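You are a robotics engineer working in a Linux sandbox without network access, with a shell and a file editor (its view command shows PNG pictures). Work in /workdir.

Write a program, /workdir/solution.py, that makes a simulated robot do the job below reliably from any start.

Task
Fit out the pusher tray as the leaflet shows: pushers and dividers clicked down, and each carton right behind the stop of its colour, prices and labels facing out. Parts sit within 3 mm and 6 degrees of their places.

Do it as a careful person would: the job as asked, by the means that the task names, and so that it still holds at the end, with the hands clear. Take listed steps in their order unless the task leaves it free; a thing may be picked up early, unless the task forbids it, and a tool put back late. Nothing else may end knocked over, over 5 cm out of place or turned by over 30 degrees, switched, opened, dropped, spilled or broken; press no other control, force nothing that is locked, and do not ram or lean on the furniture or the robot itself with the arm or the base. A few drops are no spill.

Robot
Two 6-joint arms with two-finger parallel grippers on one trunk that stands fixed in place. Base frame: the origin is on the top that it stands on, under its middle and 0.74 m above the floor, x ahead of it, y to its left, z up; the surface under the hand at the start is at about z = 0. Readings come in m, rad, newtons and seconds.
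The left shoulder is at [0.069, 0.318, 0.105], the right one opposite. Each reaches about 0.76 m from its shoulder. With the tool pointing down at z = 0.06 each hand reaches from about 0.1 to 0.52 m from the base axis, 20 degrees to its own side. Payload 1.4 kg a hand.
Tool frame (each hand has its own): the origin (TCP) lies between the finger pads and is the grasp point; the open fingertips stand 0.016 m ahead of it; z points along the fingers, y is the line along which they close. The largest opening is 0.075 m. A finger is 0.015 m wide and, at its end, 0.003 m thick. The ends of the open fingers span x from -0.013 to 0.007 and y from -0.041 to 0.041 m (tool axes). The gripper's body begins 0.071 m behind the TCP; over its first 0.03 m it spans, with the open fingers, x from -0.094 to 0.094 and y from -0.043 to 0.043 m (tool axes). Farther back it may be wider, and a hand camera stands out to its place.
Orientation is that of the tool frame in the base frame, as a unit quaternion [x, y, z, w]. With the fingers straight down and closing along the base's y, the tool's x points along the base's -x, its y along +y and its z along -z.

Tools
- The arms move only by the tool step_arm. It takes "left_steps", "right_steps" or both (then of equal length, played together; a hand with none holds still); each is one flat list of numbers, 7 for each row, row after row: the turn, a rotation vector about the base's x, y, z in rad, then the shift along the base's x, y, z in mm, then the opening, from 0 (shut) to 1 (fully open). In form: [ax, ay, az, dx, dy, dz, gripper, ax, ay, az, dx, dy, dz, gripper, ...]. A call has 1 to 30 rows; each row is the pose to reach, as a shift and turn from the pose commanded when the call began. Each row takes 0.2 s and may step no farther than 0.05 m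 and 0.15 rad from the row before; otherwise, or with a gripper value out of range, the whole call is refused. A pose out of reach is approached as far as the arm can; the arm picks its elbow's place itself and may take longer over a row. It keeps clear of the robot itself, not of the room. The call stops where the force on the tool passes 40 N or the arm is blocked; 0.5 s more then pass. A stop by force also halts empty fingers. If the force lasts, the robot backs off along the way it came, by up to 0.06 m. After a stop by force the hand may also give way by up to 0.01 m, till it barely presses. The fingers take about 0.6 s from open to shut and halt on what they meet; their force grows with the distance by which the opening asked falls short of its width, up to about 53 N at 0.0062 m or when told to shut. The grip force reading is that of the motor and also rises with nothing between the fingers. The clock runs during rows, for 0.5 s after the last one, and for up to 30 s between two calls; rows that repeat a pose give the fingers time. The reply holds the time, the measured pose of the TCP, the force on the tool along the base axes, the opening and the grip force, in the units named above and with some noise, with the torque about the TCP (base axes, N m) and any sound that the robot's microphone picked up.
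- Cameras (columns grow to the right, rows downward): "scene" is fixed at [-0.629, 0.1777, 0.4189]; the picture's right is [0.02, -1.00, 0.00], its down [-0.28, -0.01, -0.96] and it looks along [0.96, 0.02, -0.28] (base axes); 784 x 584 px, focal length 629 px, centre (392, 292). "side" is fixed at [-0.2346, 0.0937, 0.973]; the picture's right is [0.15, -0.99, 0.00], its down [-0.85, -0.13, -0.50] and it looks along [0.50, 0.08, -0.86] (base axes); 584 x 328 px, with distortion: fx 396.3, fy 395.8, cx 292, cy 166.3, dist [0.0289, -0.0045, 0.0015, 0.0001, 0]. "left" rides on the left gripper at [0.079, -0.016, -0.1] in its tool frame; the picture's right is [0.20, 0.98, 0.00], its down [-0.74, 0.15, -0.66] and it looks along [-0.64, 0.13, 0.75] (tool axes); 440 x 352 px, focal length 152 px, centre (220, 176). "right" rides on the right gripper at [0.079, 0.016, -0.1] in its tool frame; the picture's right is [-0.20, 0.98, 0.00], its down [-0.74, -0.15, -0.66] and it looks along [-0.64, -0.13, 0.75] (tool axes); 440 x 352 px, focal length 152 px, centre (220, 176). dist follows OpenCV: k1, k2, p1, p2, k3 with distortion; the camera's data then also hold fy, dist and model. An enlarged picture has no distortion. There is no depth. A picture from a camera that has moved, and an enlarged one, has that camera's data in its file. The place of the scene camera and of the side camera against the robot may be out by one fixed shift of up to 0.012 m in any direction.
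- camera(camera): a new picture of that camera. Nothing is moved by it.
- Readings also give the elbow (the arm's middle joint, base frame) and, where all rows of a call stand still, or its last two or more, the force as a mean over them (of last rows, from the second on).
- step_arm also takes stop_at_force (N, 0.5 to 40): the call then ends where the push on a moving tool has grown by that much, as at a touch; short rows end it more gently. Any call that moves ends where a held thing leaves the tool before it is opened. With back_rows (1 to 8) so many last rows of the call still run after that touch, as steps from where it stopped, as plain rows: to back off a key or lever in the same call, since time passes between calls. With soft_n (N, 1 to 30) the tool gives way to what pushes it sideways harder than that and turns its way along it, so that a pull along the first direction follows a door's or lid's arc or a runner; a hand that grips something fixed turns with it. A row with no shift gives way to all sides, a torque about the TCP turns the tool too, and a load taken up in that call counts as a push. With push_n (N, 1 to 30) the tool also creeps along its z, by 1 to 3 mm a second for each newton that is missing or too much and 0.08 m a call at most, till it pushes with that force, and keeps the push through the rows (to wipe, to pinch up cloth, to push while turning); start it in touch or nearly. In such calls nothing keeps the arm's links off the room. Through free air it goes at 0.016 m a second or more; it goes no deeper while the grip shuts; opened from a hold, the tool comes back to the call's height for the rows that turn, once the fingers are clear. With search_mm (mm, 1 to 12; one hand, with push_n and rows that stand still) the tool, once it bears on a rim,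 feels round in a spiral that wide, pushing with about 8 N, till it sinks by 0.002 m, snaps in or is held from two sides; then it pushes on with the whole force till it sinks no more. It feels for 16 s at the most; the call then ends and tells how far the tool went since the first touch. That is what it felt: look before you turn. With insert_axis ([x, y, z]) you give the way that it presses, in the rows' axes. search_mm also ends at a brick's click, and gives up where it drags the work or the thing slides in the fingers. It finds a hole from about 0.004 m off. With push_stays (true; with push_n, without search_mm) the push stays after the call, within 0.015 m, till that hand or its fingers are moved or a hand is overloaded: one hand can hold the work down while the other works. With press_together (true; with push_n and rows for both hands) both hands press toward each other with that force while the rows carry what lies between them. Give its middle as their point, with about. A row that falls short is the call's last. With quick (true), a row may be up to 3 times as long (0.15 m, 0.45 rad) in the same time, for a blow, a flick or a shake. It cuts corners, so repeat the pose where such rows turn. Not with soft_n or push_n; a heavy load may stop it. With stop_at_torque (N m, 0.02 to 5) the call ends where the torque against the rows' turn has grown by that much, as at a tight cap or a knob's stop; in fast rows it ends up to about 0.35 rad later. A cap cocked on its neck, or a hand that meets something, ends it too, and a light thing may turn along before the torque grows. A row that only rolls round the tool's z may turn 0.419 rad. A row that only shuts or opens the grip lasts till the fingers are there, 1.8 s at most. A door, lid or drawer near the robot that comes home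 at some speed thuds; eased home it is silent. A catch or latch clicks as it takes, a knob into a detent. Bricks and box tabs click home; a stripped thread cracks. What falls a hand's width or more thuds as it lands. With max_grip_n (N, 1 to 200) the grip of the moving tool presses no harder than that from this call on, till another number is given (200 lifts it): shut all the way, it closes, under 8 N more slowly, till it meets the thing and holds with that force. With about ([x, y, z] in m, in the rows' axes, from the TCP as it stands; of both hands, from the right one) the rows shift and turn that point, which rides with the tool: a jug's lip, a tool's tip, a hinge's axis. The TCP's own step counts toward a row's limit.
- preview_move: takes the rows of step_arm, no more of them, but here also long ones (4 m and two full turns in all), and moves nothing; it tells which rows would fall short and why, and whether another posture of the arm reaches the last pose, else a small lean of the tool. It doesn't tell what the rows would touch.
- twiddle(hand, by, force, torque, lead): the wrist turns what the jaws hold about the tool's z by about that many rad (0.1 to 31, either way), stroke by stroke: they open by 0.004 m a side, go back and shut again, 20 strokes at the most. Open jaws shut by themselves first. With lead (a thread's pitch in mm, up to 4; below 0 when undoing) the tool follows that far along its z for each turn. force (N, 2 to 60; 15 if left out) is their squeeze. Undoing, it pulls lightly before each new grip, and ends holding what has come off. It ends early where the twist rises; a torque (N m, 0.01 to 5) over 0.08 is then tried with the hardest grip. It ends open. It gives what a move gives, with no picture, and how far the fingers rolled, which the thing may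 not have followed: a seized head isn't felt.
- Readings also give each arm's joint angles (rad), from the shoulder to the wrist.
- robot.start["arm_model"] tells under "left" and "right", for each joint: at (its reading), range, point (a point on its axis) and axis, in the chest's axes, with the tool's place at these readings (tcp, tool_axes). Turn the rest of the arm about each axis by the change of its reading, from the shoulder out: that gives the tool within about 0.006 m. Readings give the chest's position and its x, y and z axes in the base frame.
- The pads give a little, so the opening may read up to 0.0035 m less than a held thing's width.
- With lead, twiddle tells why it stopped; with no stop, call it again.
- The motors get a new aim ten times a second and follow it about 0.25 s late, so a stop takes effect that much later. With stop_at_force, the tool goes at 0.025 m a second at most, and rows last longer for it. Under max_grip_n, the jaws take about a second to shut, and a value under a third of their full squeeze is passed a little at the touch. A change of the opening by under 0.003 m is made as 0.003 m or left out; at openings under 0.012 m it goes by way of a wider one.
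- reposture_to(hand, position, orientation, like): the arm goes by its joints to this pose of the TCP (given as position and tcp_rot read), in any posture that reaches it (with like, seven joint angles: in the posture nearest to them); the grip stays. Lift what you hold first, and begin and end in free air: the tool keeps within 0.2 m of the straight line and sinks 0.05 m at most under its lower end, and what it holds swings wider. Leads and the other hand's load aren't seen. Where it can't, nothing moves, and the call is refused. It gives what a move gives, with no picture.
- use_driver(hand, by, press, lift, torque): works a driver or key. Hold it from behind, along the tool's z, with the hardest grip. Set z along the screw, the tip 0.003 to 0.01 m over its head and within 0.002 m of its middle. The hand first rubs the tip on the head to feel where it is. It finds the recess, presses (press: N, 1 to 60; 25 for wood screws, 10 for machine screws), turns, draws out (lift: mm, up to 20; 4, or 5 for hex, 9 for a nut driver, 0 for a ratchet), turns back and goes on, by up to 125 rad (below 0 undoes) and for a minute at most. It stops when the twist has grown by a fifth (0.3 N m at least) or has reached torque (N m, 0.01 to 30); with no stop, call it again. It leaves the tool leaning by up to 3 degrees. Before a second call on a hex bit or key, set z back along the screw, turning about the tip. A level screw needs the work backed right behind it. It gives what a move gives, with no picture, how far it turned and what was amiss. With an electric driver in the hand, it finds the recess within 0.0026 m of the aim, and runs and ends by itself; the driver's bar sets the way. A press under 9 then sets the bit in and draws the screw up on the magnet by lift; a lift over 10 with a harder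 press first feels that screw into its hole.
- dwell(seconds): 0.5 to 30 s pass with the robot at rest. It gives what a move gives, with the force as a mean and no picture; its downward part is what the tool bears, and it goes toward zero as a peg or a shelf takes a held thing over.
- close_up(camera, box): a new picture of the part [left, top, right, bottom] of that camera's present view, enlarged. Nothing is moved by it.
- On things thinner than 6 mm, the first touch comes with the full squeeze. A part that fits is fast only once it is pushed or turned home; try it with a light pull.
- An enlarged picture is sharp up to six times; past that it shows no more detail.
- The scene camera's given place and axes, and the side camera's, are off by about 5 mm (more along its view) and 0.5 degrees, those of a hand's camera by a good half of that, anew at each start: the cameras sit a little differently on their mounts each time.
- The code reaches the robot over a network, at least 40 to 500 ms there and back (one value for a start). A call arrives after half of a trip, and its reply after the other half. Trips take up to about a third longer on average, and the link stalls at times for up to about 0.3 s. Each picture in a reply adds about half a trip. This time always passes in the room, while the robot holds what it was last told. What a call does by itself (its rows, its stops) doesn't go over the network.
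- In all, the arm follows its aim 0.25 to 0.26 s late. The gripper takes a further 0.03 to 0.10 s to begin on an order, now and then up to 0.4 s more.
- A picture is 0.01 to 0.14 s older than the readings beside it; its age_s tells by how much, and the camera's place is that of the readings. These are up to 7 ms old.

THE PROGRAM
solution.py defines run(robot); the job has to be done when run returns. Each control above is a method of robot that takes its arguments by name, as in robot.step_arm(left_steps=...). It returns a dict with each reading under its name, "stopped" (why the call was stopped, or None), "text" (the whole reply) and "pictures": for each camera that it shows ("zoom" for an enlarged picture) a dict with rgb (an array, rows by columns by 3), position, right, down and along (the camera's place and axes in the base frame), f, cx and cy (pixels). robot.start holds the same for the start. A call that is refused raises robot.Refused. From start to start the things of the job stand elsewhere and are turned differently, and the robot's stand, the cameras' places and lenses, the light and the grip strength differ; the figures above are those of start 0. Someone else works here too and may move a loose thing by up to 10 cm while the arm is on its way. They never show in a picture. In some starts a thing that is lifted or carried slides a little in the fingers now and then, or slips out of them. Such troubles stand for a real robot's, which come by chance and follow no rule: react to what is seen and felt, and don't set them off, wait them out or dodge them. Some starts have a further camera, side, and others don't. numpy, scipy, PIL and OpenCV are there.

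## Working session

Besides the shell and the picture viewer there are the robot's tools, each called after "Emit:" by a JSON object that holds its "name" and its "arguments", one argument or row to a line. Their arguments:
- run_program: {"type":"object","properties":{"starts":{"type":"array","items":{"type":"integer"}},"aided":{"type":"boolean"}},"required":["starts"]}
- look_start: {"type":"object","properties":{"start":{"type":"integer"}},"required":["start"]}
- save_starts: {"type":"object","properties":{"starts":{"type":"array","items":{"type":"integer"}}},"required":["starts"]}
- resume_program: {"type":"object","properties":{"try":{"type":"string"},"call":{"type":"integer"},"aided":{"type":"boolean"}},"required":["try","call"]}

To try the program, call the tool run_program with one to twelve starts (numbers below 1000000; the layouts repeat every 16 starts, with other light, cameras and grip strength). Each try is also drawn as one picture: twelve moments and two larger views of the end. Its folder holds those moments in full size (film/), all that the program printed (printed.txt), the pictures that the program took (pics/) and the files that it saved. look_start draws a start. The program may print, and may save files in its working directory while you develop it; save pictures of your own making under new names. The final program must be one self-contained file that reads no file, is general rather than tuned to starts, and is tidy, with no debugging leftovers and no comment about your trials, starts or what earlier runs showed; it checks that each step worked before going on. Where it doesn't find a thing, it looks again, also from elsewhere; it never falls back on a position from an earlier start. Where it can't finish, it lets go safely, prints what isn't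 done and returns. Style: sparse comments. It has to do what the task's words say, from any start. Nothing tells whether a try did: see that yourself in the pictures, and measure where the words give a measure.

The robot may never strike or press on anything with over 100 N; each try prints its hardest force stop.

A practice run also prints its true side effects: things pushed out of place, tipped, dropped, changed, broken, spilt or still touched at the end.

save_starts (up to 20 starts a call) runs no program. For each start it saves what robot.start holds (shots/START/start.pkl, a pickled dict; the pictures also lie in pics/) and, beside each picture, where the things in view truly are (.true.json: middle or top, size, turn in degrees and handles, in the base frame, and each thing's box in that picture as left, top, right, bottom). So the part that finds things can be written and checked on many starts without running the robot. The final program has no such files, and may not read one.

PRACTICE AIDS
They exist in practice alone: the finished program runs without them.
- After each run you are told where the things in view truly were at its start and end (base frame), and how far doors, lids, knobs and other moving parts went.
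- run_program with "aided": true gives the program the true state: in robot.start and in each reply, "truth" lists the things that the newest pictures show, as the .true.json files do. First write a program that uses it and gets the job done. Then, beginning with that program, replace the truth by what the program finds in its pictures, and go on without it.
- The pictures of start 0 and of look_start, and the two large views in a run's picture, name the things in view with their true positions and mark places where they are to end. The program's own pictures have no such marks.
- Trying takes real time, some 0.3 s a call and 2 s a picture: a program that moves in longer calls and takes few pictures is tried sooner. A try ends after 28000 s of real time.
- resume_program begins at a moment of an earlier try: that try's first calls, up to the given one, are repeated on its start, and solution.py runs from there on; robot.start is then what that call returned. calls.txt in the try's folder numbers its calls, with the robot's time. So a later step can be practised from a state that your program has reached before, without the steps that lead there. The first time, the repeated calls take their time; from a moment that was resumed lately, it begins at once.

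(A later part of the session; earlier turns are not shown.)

```bash
cd /workdir; cat src/30_fit.py src/35_adjust.py src/45_shot.py
```

```text
# ---------------------------------------------------------------- fitting shapes to pictures

class Picture:
    """One picture, balanced so that the table has its usual colour."""

    def __init__(self, data, table):
        self.f, self.centre, self.table = data['f'], np.array([data['cx'], data['cy']]), table
        self.raw, self.size = data['rgb'], np.array(data['rgb'].shape[1::-1])

    @property
    @lru_cache(maxsize=40)
    def rgb(self):
        return cv2.GaussianBlur(self.raw * np.float32(TABLE / self.table), (0, 0), 0.7)

    @cached_property
    def stuff(self):
        stuff = classify(cv2.GaussianBlur(self.rgb, (0, 0), 0.7))
        table = np.uint8(stuff == STUFF['table'])
        return stuff * (table == cv2.erode(table, np.ones((5, 5))))

    def pixel(self, X):
        return self.centre + self.f * X[..., :2] / np.maximum(X[..., 2:], 0.005)

    def ray(self, uv):
        return unit(np.concatenate([(uv - self.centre) / self.f, np.ones(uv.shape[:-1] + (1,))], -1))

    def shows(self, X, border=3):
        uv = self.pixel(X)
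        return (X[..., 2] > 0.02) & (uv > border).all(-1) & (uv < self.size - border).all(-1)

    def sample(self, uv):
        q = (np.atleast_3d(uv) if uv.ndim == 3 else uv[:, None]).astype(np.float32) - 0.5
        out = cv2.remap(self.rgb, q[..., 0], q[..., 1], cv2.INTER_LINEAR, borderMode=cv2.BORDER_REPLICATE)
        return out if uv.ndim == 3 else out[:, 0]


STUFF = {name: k for k, name in enumerate(('other', 'table', 'grey', 'dark', 'wood', 'red', 'green', 'blue'))}


def classify(rgb):
    r, g, b = np.moveaxis(np.log(rgb + 4), -1, 0)
    light, warm, red = g - np.log(TABLE[1]), g - b, r - g
    tan = warm + 1.5 * red + 0.08 * light
    tests = {'blue': r - b < -0.15, 'green': red < -0.15, 'red': red > 0.55, 'wood': (red > 0.2) & (tan > 0.68),
             'dark': (light < -0.65) & (tan < 0.4), 'grey': tan < 0.375, 'table': (tan > 0.405) & (tan < 0.68)}
    return np.select(list(tests.values()), [STUFF[name] for name in tests]).astype(np.uint8)


def table_colour(rgb):
    c = cv2.blur(rgb, (5, 5))[::3, ::3].reshape(-1, 3) + 1.0
    warm, red = np.log(c[:, 1] / c[:, 2]), np.log(c[:, 0] / c[:, 1])
    likely = (warm > 0.12) & (warm < 0.7) & (red > -0.08) & (red < 0.33) & (c[:, 1] > 70) & (c[:, 0] < 250)
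    if likely.sum() < 50:
        return np.array(TABLE, float)
    c, warm = c[likely], warm[likely]
    keep = (c[:, 1] >= np.percentile(c[:, 1], 45))
    keep &= warm >= np.percentile(warm[keep], 40)
    return np.median(c[keep], axis=0)


def cast(scene, eye, rays):
    """Distance to the first thing along each ray, and the colour to be expected there."""
    depth = np.where(rays[:, 2] < -1e-3, -eye[2] / np.minimum(rays[:, 2], -1e-3), 9.0)
    rgb = np.tile(np.array(TABLE, float), (len(rays), 1))
    for T, shape in scene:
        to = place(T, shape.middle) - eye
        along = rays @ to
        idx = np.flatnonzero((to @ to - along ** 2 < shape.radius ** 2) & (along > -shape.radius))
        if not len(idx):
            continue
        normals = shape.planes[..., :3].transpose(1, 2, 0)
        height = (place(inv(T), eye) @ normals + shape.planes[..., 3].T).astype(np.float32)[:, None]
        slope = (rays[idx] @ T[:3, :3]).astype(np.float32) @ normals
        t = -height / np.where(slope == 0, np.float32(1e-9), slope)
        entry = np.where(slope < 0, t, -9)
        near, far = entry.max(0), np.where(slope < 0, 9, t).min(0)
        near[(near > far) | (near < 0)] = 99
        k, i = near.argmin(1), np.arange(len(idx))
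        hit = near[i, k] < depth[idx]
        k, i = k[hit], i[hit]
        upness = shape.planes[k, entry[:, i, k].argmax(0), :3] @ T[2, :3]
        depth[idx[i]] = near[i, k]
        rgb[idx[i]] = shape.rgb[k] * (0.65 + 0.35 * upness[:, None].clip(-0.3, 1))
    return depth, rgb


def outline(shape, eye, step):
    """Points on the edges that face the eye, about step rad apart, and the edges' directions."""
    e = shape.edges
    n = np.round(np.linalg.norm(unit(e[:, :3] - eye) - unit(e[:, 3:6] - eye), axis=1) / step).clip(1, 80).astype(int)
    k = np.repeat(np.arange(len(e)), n)
    t = (np.arange(len(k)) - np.repeat(np.cumsum(n) - n, n) + 0.5) / n[k]
    return (k, t) + edge_points(e[k], t, eye)


def edge_points(e, t, eye):
    P = e[:, :3] + t[:, None] * (e[:, 3:6] - e[:, :3])
    view = unit(eye - P)
    a, b = (view * e[:, 6:9]).sum(1), (view * e[:, 9:12]).sum(1)
    crease = (a > 0) & (b > 0)
    wa, wb = np.where(crease, 1, np.abs(b)), np.where(crease, 1, np.abs(a))
    P = P + e[:, 12:] * unit(wa[:, None] * e[:, 6:9] + wb[:, None] * e[:, 9:12])
    return P, unit(e[:, 3:6] - e[:, :3]), (a > 0) | (b > 0), crease


class Edges:
    """The visible edge points of a shape in one picture, and where the picture has them."""

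    def __init__(self, pic, C, T, shape, others, step=7):
        self.pic, self.C = pic, C
        M = inv(C) @ T
        k, t, P, D, facing, crease = outline(shape, inv(M)[:3, 3], step / pic.f)
        keep = facing & pic.shows(place(M, P))
        k, t, P, D, crease = k[keep], t[keep], P[keep], D[keep], crease[keep]
        X, D = place(M, P), D @ M[:3, :3].T
        uv = pic.pixel(X)
        normal = unit(pic.pixel(X + 1e-4 * D) - uv)[:, ::-1] * (1, -1)
        scale = np.abs(((pic.pixel(X + 1e-4 * unit(np.cross(X, D))) - uv) * normal).sum(1)) / 1e-4
        aside = normal * np.maximum(1.2, 1.0 * MM * scale)[:, None]
        rays = pic.ray(np.vstack([uv - aside, uv + aside, uv])) @ C[:3, :3].T
        depth, rgb = cast([(T, shape)] + others, C[:3, 3], rays)
        depth, rgb = depth.reshape(3, -1), np.log(rgb + 10).reshape(3, -1, 3)
        contrast = rgb[1] - rgb[0]
        far = np.linalg.norm(X, axis=1)
        keep = (depth[2] > far - 3 * MM) & (depth.min(0) > far - 20 * MM) & (np.linalg.norm(contrast, axis=1) > 0.1)
        self.k, self.t, self.P, self.normal, self.scale = k[keep], t[keep], P[keep], normal[keep], scale[keep]
        self.contrast, self.trust = contrast[keep], np.where(crease[keep], 0.4, 1.0)

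    def search(self, T, reach):
        """Looks across each edge for the step in colour that it should make."""
        uv = self.pic.pixel(place(inv(self.C) @ T, self.P))
        width = np.maximum(1.0, reach * self.scale)
        half = int(min(2.5 * width.max(), 60)) + 3
        s = np.arange(-half, half + 1.0)
        line = uv[:, None] + s[:, None] * self.normal[:, None]
        along = (self.normal[:, ::-1] * (1, -1))[:, None]
        colour = sum(self.pic.sample(line + o * along) for o in (-2, 0, 2)) / 3 + 10
        change = colour[:, 2:] - colour[:, :-2]
        level = cv2.blur(colour, (7, 1))[:, 1:-1]
        light = self.contrast.mean(1)[:, None]
        step = np.where(np.abs(light) > 0.3, change.mean(2) * np.sign(light), np.abs(change.mean(2)))
        hue = self.contrast - light
        hue = unit(hue) * (np.linalg.norm(hue, axis=1) > 0.08)[:, None]
        step = step + 1.5 * level.mean(2) * ((np.log(colour[:, 2:] / colour[:, :-2])) * hue[:, None]).sum(2)
        strength, s = step / level.mean(2), s[1:-1]
        peak = np.zeros(step.shape, bool)
        peak[:, 1:-1] = (step[:, 1:-1] >= step[:, :-2]) & (step[:, 1:-1] > step[:, 2:])
        merit = peak * strength.clip(0, 0.35) * np.exp(-0.5 * (s / width[:, None]) ** 2)
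        i, j = np.arange(len(uv)), merit.argmax(1).clip(1, len(s) - 2)
        a, b, c = step[i, j - 1], step[i, j], step[i, j + 1]
        self.miss = s[j] + (0.5 * (a - c) / np.minimum(a - 2 * b + c, -1e-9)).clip(-0.5, 0.5)
        self.found = uv + self.miss[:, None] * self.normal
        self.clear = ((strength[i, j] - 0.04) / 0.12).clip(0, 1) * peak[i, j]

    def equations(self, T, reach):
        M = inv(self.C) @ T
        X, n = place(M, self.P), self.normal
        r = ((self.found - self.pic.pixel(X)) * n).sum(1)
        G = np.c_[n, -(n * X[:, :2]).sum(1) / X[:, 2]] * (self.pic.f / X[:, 2:]) @ M[:3, :3]
        J = np.c_[G, np.cross(self.P, G)]
        sd = np.maximum(np.hypot(0.4, 0.15 * MM * self.scale), 0.4 * reach * self.scale)
        w = self.trust * self.clear / sd ** 2 / (1 + (r / sd) ** 2)
        return (J * w[:, None]).T @ J, J.T @ (w * r)

    def agreement(self):
        tolerance = np.hypot(0.8, 0.35 * MM * self.scale)
        return (self.trust * self.clear * np.exp(-0.5 * (self.miss / tolerance) ** 2)).sum(), self.trust.sum()


class Fit:
    """A shape's pose fitted to views [(picture, camera pose, other things in the way)]."""

    def __init__(self, views, shape, T, prior, reaches, step=7):
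        mean, info = prior
        self.info, self.edges = np.zeros((6, 6)), []
        built = None
        for reach in np.array(reaches) * MM:
            if built is None or np.abs(place(T, shape.corners) - place(built, shape.corners)).max() > 1.5 * MM:
                built = T
                self.edges = [e for e in (Edges(pic, C, T, shape, others, step) for pic, C, others in views) if len(e.P)]
            if not self.edges:
                break
            for e in self.edges:
                e.search(T, reach)
            for _ in range(2):
                self.info, g = map(sum, zip(*(e.equations(T, reach) for e in self.edges)))
                T = T @ nudge(np.linalg.solve(0.2 * self.info + info, 0.2 * g + info @ offset(T, mean)))
        for e in self.edges:
            e.search(T, 0.7 * MM)
        self.T = T
        self.hits, self.seen = np.sum([(0, 0)] + [e.agreement() for e in self.edges], axis=0)
        self.score = self.hits / (self.seen + 5)


def belief(T, across, up, tilt, spin):
    """A prior about T with spreads in the base's axes: sideways, upward, tilting and turning."""
    R = np.kron(np.eye(2), T[:3, :3])
    return T, R.T @ np.diag(1 / np.array([across, across, up, tilt, tilt, spin]) ** 2) @ R


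# ---------------------------------------------------------------- calibrating the arms from what they see

TRIM_SPREAD = np.r_[[0.7 * DEG] * 3, [2.5 * DEG] * 3, [1 * DEG] * 4, [2 * MM] * 3, [0.3 * DEG] * 3, [15 * MM] * 3]
CAMERA_NOISE = np.diag(np.r_[[0.8 * MM] * 3, [0.17 * DEG] * 3] ** 2)
SHAPE_NOISE = np.diag(np.r_[[0.4 * MM] * 3, [0.2 * DEG] * 3] ** 2)


def twist(D):
    return np.concatenate([D[..., :3, 3], (D[..., [2, 0, 1], [1, 2, 0]] - D[..., [1, 2, 0], [2, 0, 1]]) / 2], -1)


def adjoint(T):
    A = np.kron(np.eye(2), T[:3, :3])
    A[:3, 3:] = np.cross(T[:3, 3], T[:3, :3].T).T
    return A


def effect(pose_of, trim):
    """How each entry of the trim moves a pose, in that pose's axes."""
    back = inv(pose_of(trim))
    return np.array([twist(back @ pose_of(trim + d)) for d in 1e-5 * np.eye(len(trim))]).T / 1e-5


def trim_prior(arm):
    """The readings' angles may be far off, but their position is nearly right in front of the arm."""
    J = effect(lambda trim: arm.chain(np.array([0, 0.2, 1.6, 1.3, PI / 2, 0]), trim)[3], 0 * arm.trim)[:3]
    return np.diag(TRIM_SPREAD ** -2) + J.T @ J / (5 * MM) ** 2


class Spot:
    """Where a thing rests, until it is next moved."""

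    def __init__(self, T):
        self.T = T


class Sighting:
    """A resting thing's pose as fitted to one shot."""

    def __init__(self, shot, spot, fit):
        self.shot, self.spot = shot, spot
        self.M = inv(shot.C) @ fit.T
        self.A = adjoint(inv(self.M))
        self.weight = np.linalg.inv(np.linalg.inv(0.2 * fit.info + np.eye(6)) + SHAPE_NOISE
                                    + self.A @ CAMERA_NOISE @ self.A.T)


def adjust(arms, sightings, rounds=2):
    """Solves for the arms' trims and the places of the things together."""
    spots = list(dict.fromkeys(s.spot for s in sightings))
    sizes = [len(arm.trim) for arm in arms] + [3] * len(spots)
    column = dict(zip(arms + spots, np.split(np.arange(sum(sizes)), np.cumsum(sizes)[:-1])))
    prior = block_diag(*map(trim_prior, arms), np.eye(3 * len(spots)))
    for _ in range(rounds):
        H, g = prior.copy(), prior @ np.concatenate([arm.trim for arm in arms] + [np.zeros(3 * len(spots))])
        cameras = {shot: shot.C for shot in dict.fromkeys(s.shot for s in sightings)}
        for s in sightings:
            T = s.spot.T
            r = twist(inv(T) @ cameras[s.shot] @ s.M)
            J = np.c_[s.A @ s.shot.effect, -block_diag(T[:2, :3].T, T[2:3, :3].T)]
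            s.misfit = r @ s.weight @ r
            W = s.weight / (1 + s.misfit / 12)
            i = np.r_[column[s.shot.arm], column[s.spot]]
            H[np.ix_(i, i)] += J.T @ W @ J
            g[i] += J.T @ W @ r
        spread = np.linalg.inv(H)
        d = -spread @ g
        for arm in arms:
            arm.trim, arm.doubt = arm.trim + d[column[arm]], spread[np.ix_(column[arm], column[arm])]
        for spot in spots:
            x, y, a = d[column[spot]]
            spot.T = frame(spot.T[:3, 3] + (x, y, 0), rotm((0, 0, a)) @ spot.T[:3, :3])


# ---------------------------------------------------------------- looking

class Shot:
    """The pictures that a hand camera took from one place."""

    def __init__(self, arm, other, data):
        self.arm, self.q = arm, backward(camera_pose(data) @ inv(arm.mount), arm.foot)
        self.postures = [(arm, self.q, arm.gap), (other, other.q, other.gap)]
        self.effect = effect(lambda trim: arm.camera(self.q, trim), arm.trim)
        arm.tables.append(table_colour(data['rgb']))
        self.wide = Picture(data, np.median(arm.tables[:30], axis=0))
        self.pictures = [self.wide]
        self.raw = [data]  #D

    @property
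    def C(self):
        return self.arm.camera(self.q)

    def robot(self):
        return MAST + [piece for arm, q, gap in self.postures
                       for piece in arm.body(q, gap) + [(frame(arm.foot), ARM_FOOT)]]

    def views(self, others):
        C, others = self.C, others + self.robot()
        return [(pic, C, others) for pic in self.pictures]

    def detail(self, P, scene):
        """For each point the picture that shows it best, its place there and the pixels to a metre (0 if hidden)."""
        C = self.C
        X = place(inv(C), P)
        far = np.linalg.norm(X, axis=1)
        f = np.array([pic.f * pic.shows(X) for pic in self.pictures])
        best, fine = f.argmax(0), f.max(0) / far
        i = np.flatnonzero(fine)
        fine[i] *= cast(scene + self.robot(), C[:3, 3], unit(P[i] - C[:3, 3]))[0] > far[i] - 4 * MM
        return best, np.array([pic.pixel(X) for pic in self.pictures])[best, np.arange(len(P))], fine

    def enlarge(self, middle, size):
        corner = np.clip(middle - size / 2, 0, self.wide.size - size)
        reply = self.arm.robot.close_up(camera=self.arm.side, box=np.r_[corner, corner + size].astype(int).tolist())
        self.pictures.append(Picture(reply['pictures']['zoom'], self.wide.table))
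        self.raw.append(reply['pictures']['zoom'])  #D

    def enlarge_on(self, P):
        X = place(inv(self.C), P)
        uv = self.wide.pixel(X[self.wide.shows(X)])
        if len(uv):
            share = max(((np.ptp(uv, axis=0) + 30) / self.wide.size).max(), 0.25)
            if share < 0.75:
                self.enlarge((uv.min(0) + uv.max(0)) / 2, share * self.wide.size)


def lookouts(arm):
    """Postures with the camera looking down from above all that stands on the table."""
    Q = np.random.default_rng(0).uniform((-2.3, -0.9, 0.7, 0.7, 1.0, -1.9), (2.3, 0.9, 2.4, 1.45, 2.14, 1.9), (9000, 6))
    hand = arm.hand(arm.tool(Q), OPEN)
    return Q[(lowest(hand) > 0.13) & (hand[0][0][:, 2, 2] < -0.55)]


def sharpness(C, P):
    """How well cameras at C would show the points, from 0 to 1, if nothing stood between."""
    X = carried(inv(C), P)
    far = np.linalg.norm(X, axis=-1)
    u, v = X[..., 0] / X[..., 2], X[..., 1] / X[..., 2]
    inside = (X[..., 2] > 0) & (np.abs(u) < 1.25) & (v > -1.05) & (v < -0.12)
    steep = (C[..., 2, 3:] - P[:, 2]) / far
    return inside * np.minimum(1, 0.3 / far) ** 2 * ((steep - 0.35) / 0.3).clip(0, 1)
```

```bash
cd /workdir; cat src/47_find.py src/50_world.py; cat dev/env.py dev/dbg.py dev/c0.py dev/build.sh dev/t24.py dev/m.py
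```

```text
class Evidence:
    """What the shots say fills each cell over the table, leaving out what known things explain."""

    CELL = np.array([0.005, 0.005, 0.008])

    def __init__(self, shots, known, area):
        low, high = area.min(0)[:2] - 0.14, area.max(0)[:2] + 0.14
        self.origin = np.r_[low, 0.004]
        self.size = np.r_[np.ceil((high - low) / self.CELL[:2]), 13].astype(int)
        self.P = P = np.float32(self.origin + np.indices(self.size).reshape(3, -1).T * self.CELL)
        self.inside = (cKDTree(area[:, :2]).query(P[::13, :2])[0] < 0.075).reshape(self.size[:2])
        self.votes = np.zeros((len(STUFF), len(P)), np.float32)
        for shot in shots:
            C, scene = shot.C, known + shot.robot()
            X = place(np.float32(inv(C)), P)
            far = np.linalg.norm(X, axis=1)
            left = (far < 0.65) & (C[2, 3] - P[:, 2] > 0.33 * far)
            for pic in shot.pictures[::-1]:
                i = np.flatnonzero(left)
                i = i[pic.shows(X[i], 1)]
                left[i] = False
                grid = np.stack(np.meshgrid(*(np.arange(2, n, 4) for n in pic.size)), -1)
                depth, rgb = cast(scene, C[:3, 3], pic.ray(grid.reshape(-1, 2)) @ C[:3, :3].T)
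                depth = cv2.erode(depth.reshape(grid.shape[:2]), np.ones((3, 3)))
                expected = cv2.dilate(classify(rgb).reshape(depth.shape), np.ones((3, 3)))
                u, v = pic.pixel(X[i]).astype(int).T
                stuff, cell = pic.stuff[v, u], (v // 4, u // 4)
                bare = (stuff == STUFF['table']) | (stuff == STUFF['dark']) & (stuff == expected[cell])
                new = (far[i] < depth[cell] + 0.005) & (bare | (stuff != expected[cell]))
                stuff[bare] = STUFF['table']
                self.votes[stuff[new], i[new]] += np.minimum(1, pic.f / far[i[new]] / 900)
        for T, shape in known:
            self.explain(T, shape)

    def explain(self, T, shape):
        X = place(inv(T), self.P)
        i = np.flatnonzero(np.linalg.norm(X - shape.middle, axis=1) < shape.radius + 0.02)
        self.votes[:, i[shape.distance(X[i]) < min(0.002 + 0.04 * shape.radius, 0.015)]] = 0

    def field(self, kind):
        E = (self.votes[kind.stuff].sum(0) - 1.5 * self.votes[STUFF['table']]) / (self.votes.sum(0) + 0.3)
        return E.reshape(self.size)

    def support(self, kind, T):
        cells = np.round((place(T, kind.shape.points) - self.origin) / self.CELL).astype(int).clip(0, self.size - 1)
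        return self.field(kind)[tuple(cells.T)].mean()

    def guesses(self, kind, count, yaws=np.arange(0, 360, 5) * DEG):
        """The poses in which the kind's shape matches the cells best."""
        pad = int(kind.shape.radius / self.CELL[0]) + 6
        E = np.pad(self.field(kind), ((pad, pad), (pad, pad), (0, 0)))
        strides, found = np.array(E.strides) // E.itemsize, []
        for R, on, off in kind.templates:
            level = int(on[np.linalg.norm(on[:, :2], axis=1).argmin(), 2] / self.CELL[2])
            cells = np.argwhere(cv2.dilate(E[..., level].copy(), np.ones((3, 3))) * np.pad(self.inside, pad) > 0.2)
            for yaw in yaws if len(cells) else []:
                a, b = (np.take(E, (cells @ strides[:2])[:, None] + (np.round(
                    (place(turn(z=yaw), P) - (0, 0, 0.004)) / self.CELL).astype(int) @ strides)) for P in (on, off))
                score = a.mean(1) - np.maximum(1.1 * b, 0.15 * b).mean(1)
                for k in np.argsort(-score)[:150]:
                    if score[k] > 0:
                        found.append((score[k], *self.origin[:2] + (cells[k] - pad) * self.CELL[:2], yaw, R))
        guesses, places = [], []
        for score, x, y, yaw, R in sorted(found, key=lambda f: -f[0])[:5000]:
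            T = flat(x, y, yaw) @ R
            near = [S for S, at in zip(guesses, places) if np.hypot(x - at[0], y - at[1]) < 0.07]
            if len(near) < 4 and all(kind.distance(T, S) > 0.014 + 0.05 * kind.shape.radius for S in near):
                guesses.append(T)
                places.append((x, y))
                if len(guesses) == count:
                    break
        return guesses


class Match:
    """A guess of where a thing rests, fitted to the shots that show it best."""

    def __init__(self, kind, T, shots, others, reach=8, most=4):
        shape = kind.shape
        P = place(T, shape.points[::len(shape.points) // 50 + 1])
        worth = [np.minimum(shot.detail(P, others)[2], 1200).mean() for shot in shots]
        shots = [shots[i] for i in np.argsort(worth)[::-1][:most] if worth[i] > max(60, 0.4 * max(worth))]
        views = [[v for v in shot.views(others) if v[0].shows(place(inv(v[1]), P)).any()] for shot in shots]
        prior = belief(T, 1.5 * reach * MM, 1.2 * MM, 0.4 * DEG, 1.5 * reach * MM / shape.radius)
        T = Fit([v for some in views for v in some], shape, T, prior, np.geomspace(reach, 2, 5), 11).T
        prior = belief(T, 2.5 * MM, 2 * MM, 0.5 * DEG, 1 * DEG)
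        self.fits = {shot: Fit(some, shape, T, prior, (3, 2, 1.3, 0.8)) for shot, some in zip(shots, views)}
        self.kind, self.T = kind, kind.settled(T)
        self.seen = sum(fit.seen for fit in self.fits.values())
        self.score = sum(fit.hits for fit in self.fits.values()) / (self.seen + 10)


def facing(kind, T, shots, others):
    """The flip of a pose that fits the print on the thing best, and by how much."""
    P, normals, printed = kind.marks
    merit = np.array([0.0 if F[2, 2] > 0 else -2.0 for F in kind.flips])
    for shot in shots:
        if np.linalg.norm(shot.C[:3, 3] - T[:3, 3]) < 0.45 and shot.wide.shows(place(inv(shot.C), T[:3, 3])):
            for k, F in enumerate(kind.flips):
                X = place(T @ F, P)
                slant = (unit(shot.C[:3, 3] - X) * (normals @ (T @ F)[:3, :3].T)).sum(1)
                best, uv, fine = shot.detail(X, others)
                weight = (fine * slant / 300 - 0.4).clip(0, 1)
                i = np.flatnonzero(weight)
                stuff = np.array([pic.stuff for pic in shot.pictures])[(best[i], *uv[i].astype(int).T[::-1])]
                merit[k] -= 0.2 * weight[i] @ ((stuff != kind.stuff[0]) != printed[i])
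    order = np.argsort(-merit)
    return kind.flips[order[0]], merit[order[0]] - merit[order[1]]


# ---------------------------------------------------------------- the table and what stands on it

class Thing:
    """A thing of the job: not found yet, resting at a spot, held by an arm or fitted into the tray."""

    def __init__(self, kind):
        self.kind, self.shape, self.name = kind, kind.shape, kind.name
        self.spot = self.arm = self.grip = self.seat = None

    @property
    def T(self):
        if self.arm:
            return self.arm.tool() @ self.grip
        if self.seat is not None:
            return self.spot.T @ self.seat
        return self.spot and self.spot.T


class World:
    def __init__(self, robot):
        self.robot = robot
        self.arms = [Arm(robot, side) for side in ('left', 'right')]
        self.lookouts = {arm: lookouts(arm) for arm in self.arms}
        kinds = [TRAY_KIND, LEAFLET_KIND, HOLDER_KIND, *CARTON_KINDS.values(), *STOP_KINDS.values()]
        self.things = [Thing(kind) for kind in kinds + 3 * [PUSHER_KIND] + 4 * [DIVIDER_KIND]]
        self.tray, self.leaflet, self.holder = self.things[:3]
        self.shots, self.sightings = [], []
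        self.bounds, self.floor = [], 0.1

    def other(self, arm):
        return self.arms[arm is self.arms[0]]

    def scene(self, *but):
        return [(t.T, t.shape) for t in self.things if t.T is not None and t not in but]

    def space(self, arm, other_q=None):
        other = self.other(arm)
        fixed = self.bounds + MAST + [(frame(other.foot), ARM_FOOT)]
        return Space(arm, self.scene() + fixed + other.body(other.q if other_q is None else other_q, other.gap),
                     None, self.floor)

    def travel(self, arm, q):
        waypoints = self.space(arm).route(arm.aim, q, arm.gap)
        if waypoints is None:
            raise Trouble(f'no free way for the {arm.side} arm')
        arm.move(waypoints + [q])

    def rest_posture(self, arm):
        side = np.sign(arm.foot[1])
        Q = np.array([(side * a, -0.62 - back, 1.95 + back, 1.42, PI / 2, 0)
                      for back in (0, 0.25, 0.45) for a in (1.0, 0.5, 0)])
        return Q[room(arm.body(Q, OPEN), self.bounds + MAST).argmax()]

    def park(self, arm):
        q = self.rest_posture(arm)
        if np.abs(arm.aim - q).max() > 0.1:
            self.travel(arm, q)

    def shoot(self, arm):
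        shot = Shot(arm, self.other(arm), self.robot.camera(camera=arm.side)['pictures'][arm.side])
        self.shots.append(shot)
        return shot

    def outlook(self, arm, P, need, earlier):
        """The free posture, unlike the earlier ones, that best shows the points; and how well it shows each."""
        Q, space = self.lookouts[arm], self.space(arm)
        C = arm.camera(Q)
        worth = sharpness(C, P)
        bias = np.exp(-0.06 * np.abs(Q - arm.q) @ (2, 1, 1, 1, 1, 0.5))
        for shot in earlier:
            bias *= 1 - np.exp(-np.sum((C[:, :3, 3] - shot.C[:3, 3]) ** 2, 1) / 0.16 ** 2
                               - np.sum((Q - shot.q) ** 2, 1) / 1.6 ** 2)
        gain, best = bias * (worth @ need), (0, None, None)
        for i in np.argsort(-gain)[:150]:
            if gain[i] > 1.1 * best[0] and space.clearance(Q[i, None], arm.gap)[0] > 0.022:
                to = P - C[i, :3, 3]
                depth = cast(space.obstacles + arm.body(Q[i], arm.gap), C[i, :3, 3], unit(to))[0]
                shown = worth[i] * (depth > np.linalg.norm(to, axis=1) - 0.025)
                if bias[i] * (shown @ need) > best[0]:
                    best = bias[i] * (shown @ need), Q[i], shown
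        return best[1:]

    def rise(self):
        for arm in self.arms:
            T = arm.tool()
            lifted = arm.joints(frame((*T[:2, 3], max(T[2, 3], 0.165)), T[:3, :3]))
            lifted[3] = min(lifted[3], 1.5)
            arm.move([lifted, np.array([arm.q[0], -0.62, 1.95, 1.42, PI / 2, 0])])

    def lock_on(self, shot, T, spread):
        """Fits the tray in a shot whose camera may be turned by that much."""
        C, views = shot.C, shot.views([])
        grid = np.arange(-3, 4) * 2 * DEG
        tries = [C @ turn(a, b) @ inv(C) @ T for a in grid for b in grid if np.hypot(a, b) < spread + DEG]
        T = max((Fit(views[:1], TRAY, S, belief(S, 0.02, 0.01, 0.05, 0.05), (7, 5, 3, 2, 1.2, 0.7), 10) for S in tries),
                key=lambda fit: fit.score).T
        return Fit(views, TRAY, T, belief(T, 0.02, 0.01, 0.05, 0.05), (2, 1.5, 1, 0.7))

    def tray_in(self, shot):
        area = np.mgrid[-0.1:0.7:0.05, -0.5:0.7:0.05].reshape(2, -1).T
        guesses = Evidence([shot], [], area).guesses(TRAY_KIND, 6)
        fits = [Fit(shot.views([])[:1], TRAY, S, belief(S, 0.03, 0.02, 0.08, 0.1), (16, 11, 8, 5, 3, 2, 1), 10)
                for T in guesses for S in (T @ turn(z=k * PI / 2) for k in range(4))]
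        fits = [self.lock_on(shot, fit.T, 2 * DEG) for fit in sorted(fits, key=lambda fit: -fit.score)[:4]]
        return max(fits, key=lambda fit: fit.score, default=None)

    def calibrate(self, arm):
        self.park(self.other(arm))
        earlier, good = [], 0
        while good < 6:
            if len(earlier) > 12:
                raise Trouble(f'the {arm.side} camera does not make out the tray')
            P = place(self.tray.T, [(x, y, 0.022) for x in (-0.1, 0, 0.1) for y in (-0.09, 0.085)])
            q, _ = self.outlook(arm, P, np.ones(len(P)), earlier)
            self.travel(arm, q)
            shot = self.shoot(arm)
            shot.enlarge_on(place(self.tray.T, TRAY.corners * 1.1))
            earlier.append(shot)
            fit = self.lock_on(shot, self.tray.T, (6, 6, 4, 2, 2, 2)[good] * DEG)
            log('tray', arm.side, round(fit.score, 2), round(fit.seen), offset(self.tray.T, fit.T) * U, q)  #D
            if fit.score > 0.4 and fit.seen > 100:
                good += 1
                self.sightings.append(Sighting(shot, self.tray.spot, fit))
                adjust(self.arms, self.sightings)

    def scan(self, arm, P, most):
        """Takes shots until the points have been well seen from several sides."""
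        self.park(self.other(arm))
        need, shots = np.ones(len(P)), []
        while len(shots) < most and need.mean() > 0.1:
            q, shown = self.outlook(arm, P, need, shots)
            if q is None:
                break
            self.travel(arm, q)
            shots.append(self.shoot(arm))
            for u in (0.25, 0.75):
                shots[-1].enlarge(shots[-1].wide.size * (u, 0.25), shots[-1].wide.size / 2)
            need *= 1 - 0.6 * shown
            log('scan', arm.side, q, need.mean() * 100)  #D
        return shots

    def adopt(self, thing, match):
        thing.spot = Spot(match.T)
        self.sightings += [Sighting(shot, thing.spot, fit) for shot, fit in match.fits.items()
                           if fit.score > 0.4 and thing is not self.leaflet]

    def vacant(self, kind, T):
        P = place(T, kind.shape.points)
        return all((t.shape.distance(place(inv(t.T), P)) < (3 * MM if t.kind is kind else -2 * MM)).mean() < 0.3
                   for t in self.things if t.T is not None)

    def best_match(self, kind, evidence, shots, count):
        if kind is LEAFLET_KIND:
            guesses = evidence.guesses(kind, 10, yaw_of(self.tray.T) + np.arange(-20, 21, 2.5) * DEG)
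        else:
            guesses = evidence.guesses(kind, count)
        if kind in STOP_KINDS.values() and self.holder.spot:
            pockets = [self.holder.T @ shift(x, 0, 0.012) for x in POCKETS]
            guesses.insert(0, max(pockets, key=lambda T: evidence.support(kind, T)))
        best = None
        for T in guesses:
            match = Match(kind, T, shots, self.scene(), 14 if kind is LEAFLET_KIND else 8)
            if self.vacant(kind, match.T) and (best is None or match.score > best.score):
                best = match
                if best.score > 0.64:
                    break
        return best and max(best, Match(kind, best.T, shots, self.scene(), 4), key=lambda match: match.score)

    def find(self, things, shots, P):
        """Searches the shots for the things, round the points. What is doubtful gets a closer look."""
        for attempt in range(4):
            missing = [t for t in things if t.T is None]
            if not missing:
                break
            evidence = Evidence(shots, self.scene() + self.bounds[:1], P)
            failed = set()
            for thing in missing:
                match = thing.kind not in failed and self.best_match(thing.kind, evidence, shots, 12 + 10 * attempt)
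                sure = 0.3 if thing is self.leaflet else 0.55
                if match and attempt and 0.2 < match.score < sure:
                    closer = self.inspect(place(match.T, thing.shape.corners), 2)
                    match = Match(thing.kind, match.T, closer, self.scene())
                    shots, sure = shots + closer, min(sure, 0.45)
                log('find', attempt, thing.name, match and ('%.2f' % match.score, round(match.seen), match.T[:3, 3] * 1e3, match.T[2, :3]))  #D
                if match and match.score > sure:
                    self.adopt(thing, match)
                    evidence.explain(match.T, thing.shape)
                else:
                    failed.add(thing.kind)

    def survey(self):
        P = place(self.tray.T, [(x, y, 0.03) for x in np.arange(-0.46, 0.55, 0.05) for y in np.arange(-0.27, 0.26, 0.05)])
        P = P[LEAFLET_ZONE.distance(place(inv(self.tray.T), P) - (0, 0.07, 0)) > 0]
        far = cdist(P, [arm.foot for arm in self.arms])
        return [shot for k, arm in list(enumerate(self.arms))[::-1]
                for shot in self.scan(arm, P[(far.argmin(1) == k) & (far.min(1) > 0.1)], 12)]


import glob,os,sys,types
exec(''.join(open(f).read() for f in sorted(glob.glob('/workdir/src/*.py'))))
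exec(open('/workdir/dev/util.py').read()); exec(open('/workdir/dev/lay.py').read().split("if __name__")[0])
U=np.array([1e3]*3+[1/DEG]*3)
def log(*a): print(*a)
def log_reply(*a): pass
def fake(s):
    r=types.SimpleNamespace(); r.start=pickle.load(open(f'/workdir/shots/{s}/start.pkl','rb')); return r
def wire(im,pic,C,scene,k=1,col=(255,0,255)):
    for T,sh in scene:
        M=inv(C)@T
        for e in sh.edges:
            X=place(M,e[:6].reshape(2,3))
            if (X[:,2]>.02).all():
                a,b=np.round((pic.pixel(X)*k-.5)*8).astype(int); cv2.line(im,tuple(a),tuple(b),col,1,cv2.LINE_AA,3)
    return im
def tpose(t):
    T=flat(*t['centre'][:2],t['yaw']*DEG,t['foot_top_z'][0])
    return T@shift(y=.004) if 'tray' in t['name'] else T
RUNS={int(d.split('start')[1]):d for d in sorted(glob.glob('/workdir/runs/01[56]_start*'))}
def shape_of(n):
    for k,s in(('tray',TRAY),('track',PUSHER),('divider',DIVIDER),('red lane',STOPS['red']),('green lane',STOPS['green']),('blue lane',STOPS['blue']),('hot',CARTONS['red']),('stew',CARTONS['green']),('fish',CARTONS['blue'])):
        if k in n: return s
def world(s,trim=True):
    D=pickle.load(open(RUNS[s]+'/data.pkl','rb')); r=fake(s%16); w=World(r); side={a.side:a for a in w.arms}
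    for a,t in zip(w.arms,D['trim']):
        a.trim=t*trim; a.mount=None
    for d in D['shots']:
        (k,q,g),(k2,q2,g2)=d['postures']; a,b=side[k],side[k2]
        a.mount=inv(frame(a.foot)@forward(q)[3])@camera_pose(d['raw'][0])
    for d in D['shots']:
        (k,q,g),(k2,q2,g2)=d['postures']; a,b=side[k],side[k2]; a.q,a.gap,b.q,b.gap=q,g,q2,g2
        sh=Shot(a,b,d['raw'][0]); sh.pictures+=[Picture(z,sh.wide.table) for z in d['raw'][1:]]; w.shots.append(sh)
    L=layout(s%16); w.trayT=D['tray']; w.fix=D['tray']@inv(tpose(next(t for t in L if 'tray' in t['name'])))
    w.truth=[(t['name'],w.fix@tpose(t),shape_of(t['name']),t['tilt']) for t in L if shape_of(t['name'])]
    w.truth.append(('holder',next(T for n,T,_,_ in w.truth if 'blue lane' in n)@shift(z=-.012),HOLDER,0))
    return w
import pickle, time
np.set_printoptions(linewidth=200, suppress=True, precision=1)
U = np.array([1e3] * 3 + [1 / DEG] * 3)
T0 = time.time()
def log(*a):
    with open('log.txt', 'a') as f: print('%4d' % (time.time() - T0), *a, file=f)
def log_reply(arm, reply):
    extra = ' '.join(l for l in reply['text'].split('\n') if not l.startswith(('left', 'right', 'chest', 'clock')))
    if reply['stopped'] or extra.strip() or np.linalg.norm(arm.force) > 12: log('   reply', arm.side, arm.force, reply['stopped'], extra[:200])
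def tpose(t):
    T = flat(*t['centre'][:2], t['yaw'] * DEG, t['foot_top_z'][0])
    return T @ shift(y=.004) if 'tray' in t['name'] else T
import types
def run(robot):
    w = World(robot); w.rise(); a = w.arms[0]
    for h in (0, -.8):
        w.travel(a, np.array([h, -0.3, 1.75, 1.43, PI / 2, 0])); w.shoot(a)
    t = [t for t in robot.start['truth'] if 'tray' in t['name']] or [t for t in robot.camera(camera='left')['truth'] if 'tray' in t['name']]
    T = tpose(t[0]) @ flat(.005, -.005, .02)
    class Tr:
        shape = TRAY; T = property(lambda s: s.spot.T)
    w.tray = Tr(); w.tray.spot = Spot(T); w.bounds = [(T, WALL), (T, LEAFLET_ZONE)]
    try:
        for a in w.arms: w.calibrate(a); log(a.trim[:10] / DEG, a.trim[10:16] * U, a.trim[16:] * 1e3)
        n = len(w.shots); w.survey()
    finally:
        pickle.dump(dict(trim=[a.trim for a in w.arms], tray=w.tray.T, shots=[dict(raw=s.raw, postures=[(a.side, q, g) for a, q, g in s.postures]) for s in w.shots]), open('data.pkl', 'wb'))
#!/bin/bash
# usage: build.sh [dev files...]  -> solution.py
cd /workdir; cat src/*.py "$@" > solution.py; python3 -c "import ast;ast.parse(open('solution.py').read())" && wc -l solution.py
exec(open('/workdir/dev/env.py').read())
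def log(*a): pass
SC={}
for s in list(map(int,sys.argv[1:])) or RUNS:
    w=world(s); shots=w.shots[2:]; t0=time.time(); w.tray.spot=Spot(w.trayT); w.bounds=[(w.trayT,WALL)]
    ad=w.adopt
    def adopt(t,m): t.m=m; ad(t,m)
    w.adopt=adopt; w.inspect=lambda P,n:(print('[look]',end=''),shots)[1]
    P=place(w.trayT,[(x,y,0) for x in np.arange(-.46,.55,.05) for y in np.arange(-.27,.36,.05)])
    w.find(w.things[1:],shots,P); print(s,'%.0fs'%(time.time()-t0),end=' ')
    for t in w.things[1:]:
        if t.T is None: print('NO',t.name,end='; '); continue
        e=min([t.kind.distance(t.T,S) if not tl else np.linalg.norm(place(t.T,t.shape.middle)[:2]-S[:2,3]) for n,S,sh,tl in w.truth if sh is t.shape] or [0])
        print(t.name[0]+t.name.split()[-1][0],'%.2f e%.0f%s'%(t.m.score,e*1e3,'' if abs(t.T[2,2])>.9 else 'L'),offset(w.trayT,t.T)[[0,1,5]]*U[[0,1,5]] if t is w.leaflet else '',end='; ')
    for t in w.things[3:9]:
        if t.T is not None:
            F,m=facing(t.kind,t.T,shots,w.scene(t)); S=next(S for n,S,sh,tl in w.truth if sh is t.shape); print('OK' if apart(t.T@F,S)[1]<.3 else 'BAD','%.0f'%m,end=' ')
    print()
    pickle.dump([t.T for t in w.things],open(f'/workdir/dev/found{s}.pkl','wb'))
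import sys,cv2,numpy as np
out,cols=sys.argv[1],int(sys.argv[2]); ims=[cv2.imread(f) for f in sys.argv[3:]]
h=max(i.shape[0] for i in ims); w=max(i.shape[1] for i in ims); S=np.zeros((h*((len(ims)+cols-1)//cols),w*cols,3),'u1')
for n,(i,f) in enumerate(zip(ims,sys.argv[3:])):
    cv2.putText(i,f.split('/')[-1][:-4],(3,14),0,.5,(255,0,255),1,cv2.LINE_AA); S[n//cols*h:n//cols*h+i.shape[0],n%cols*w:n%cols*w+i.shape[1]]=i
cv2.imwrite(out,S)
```

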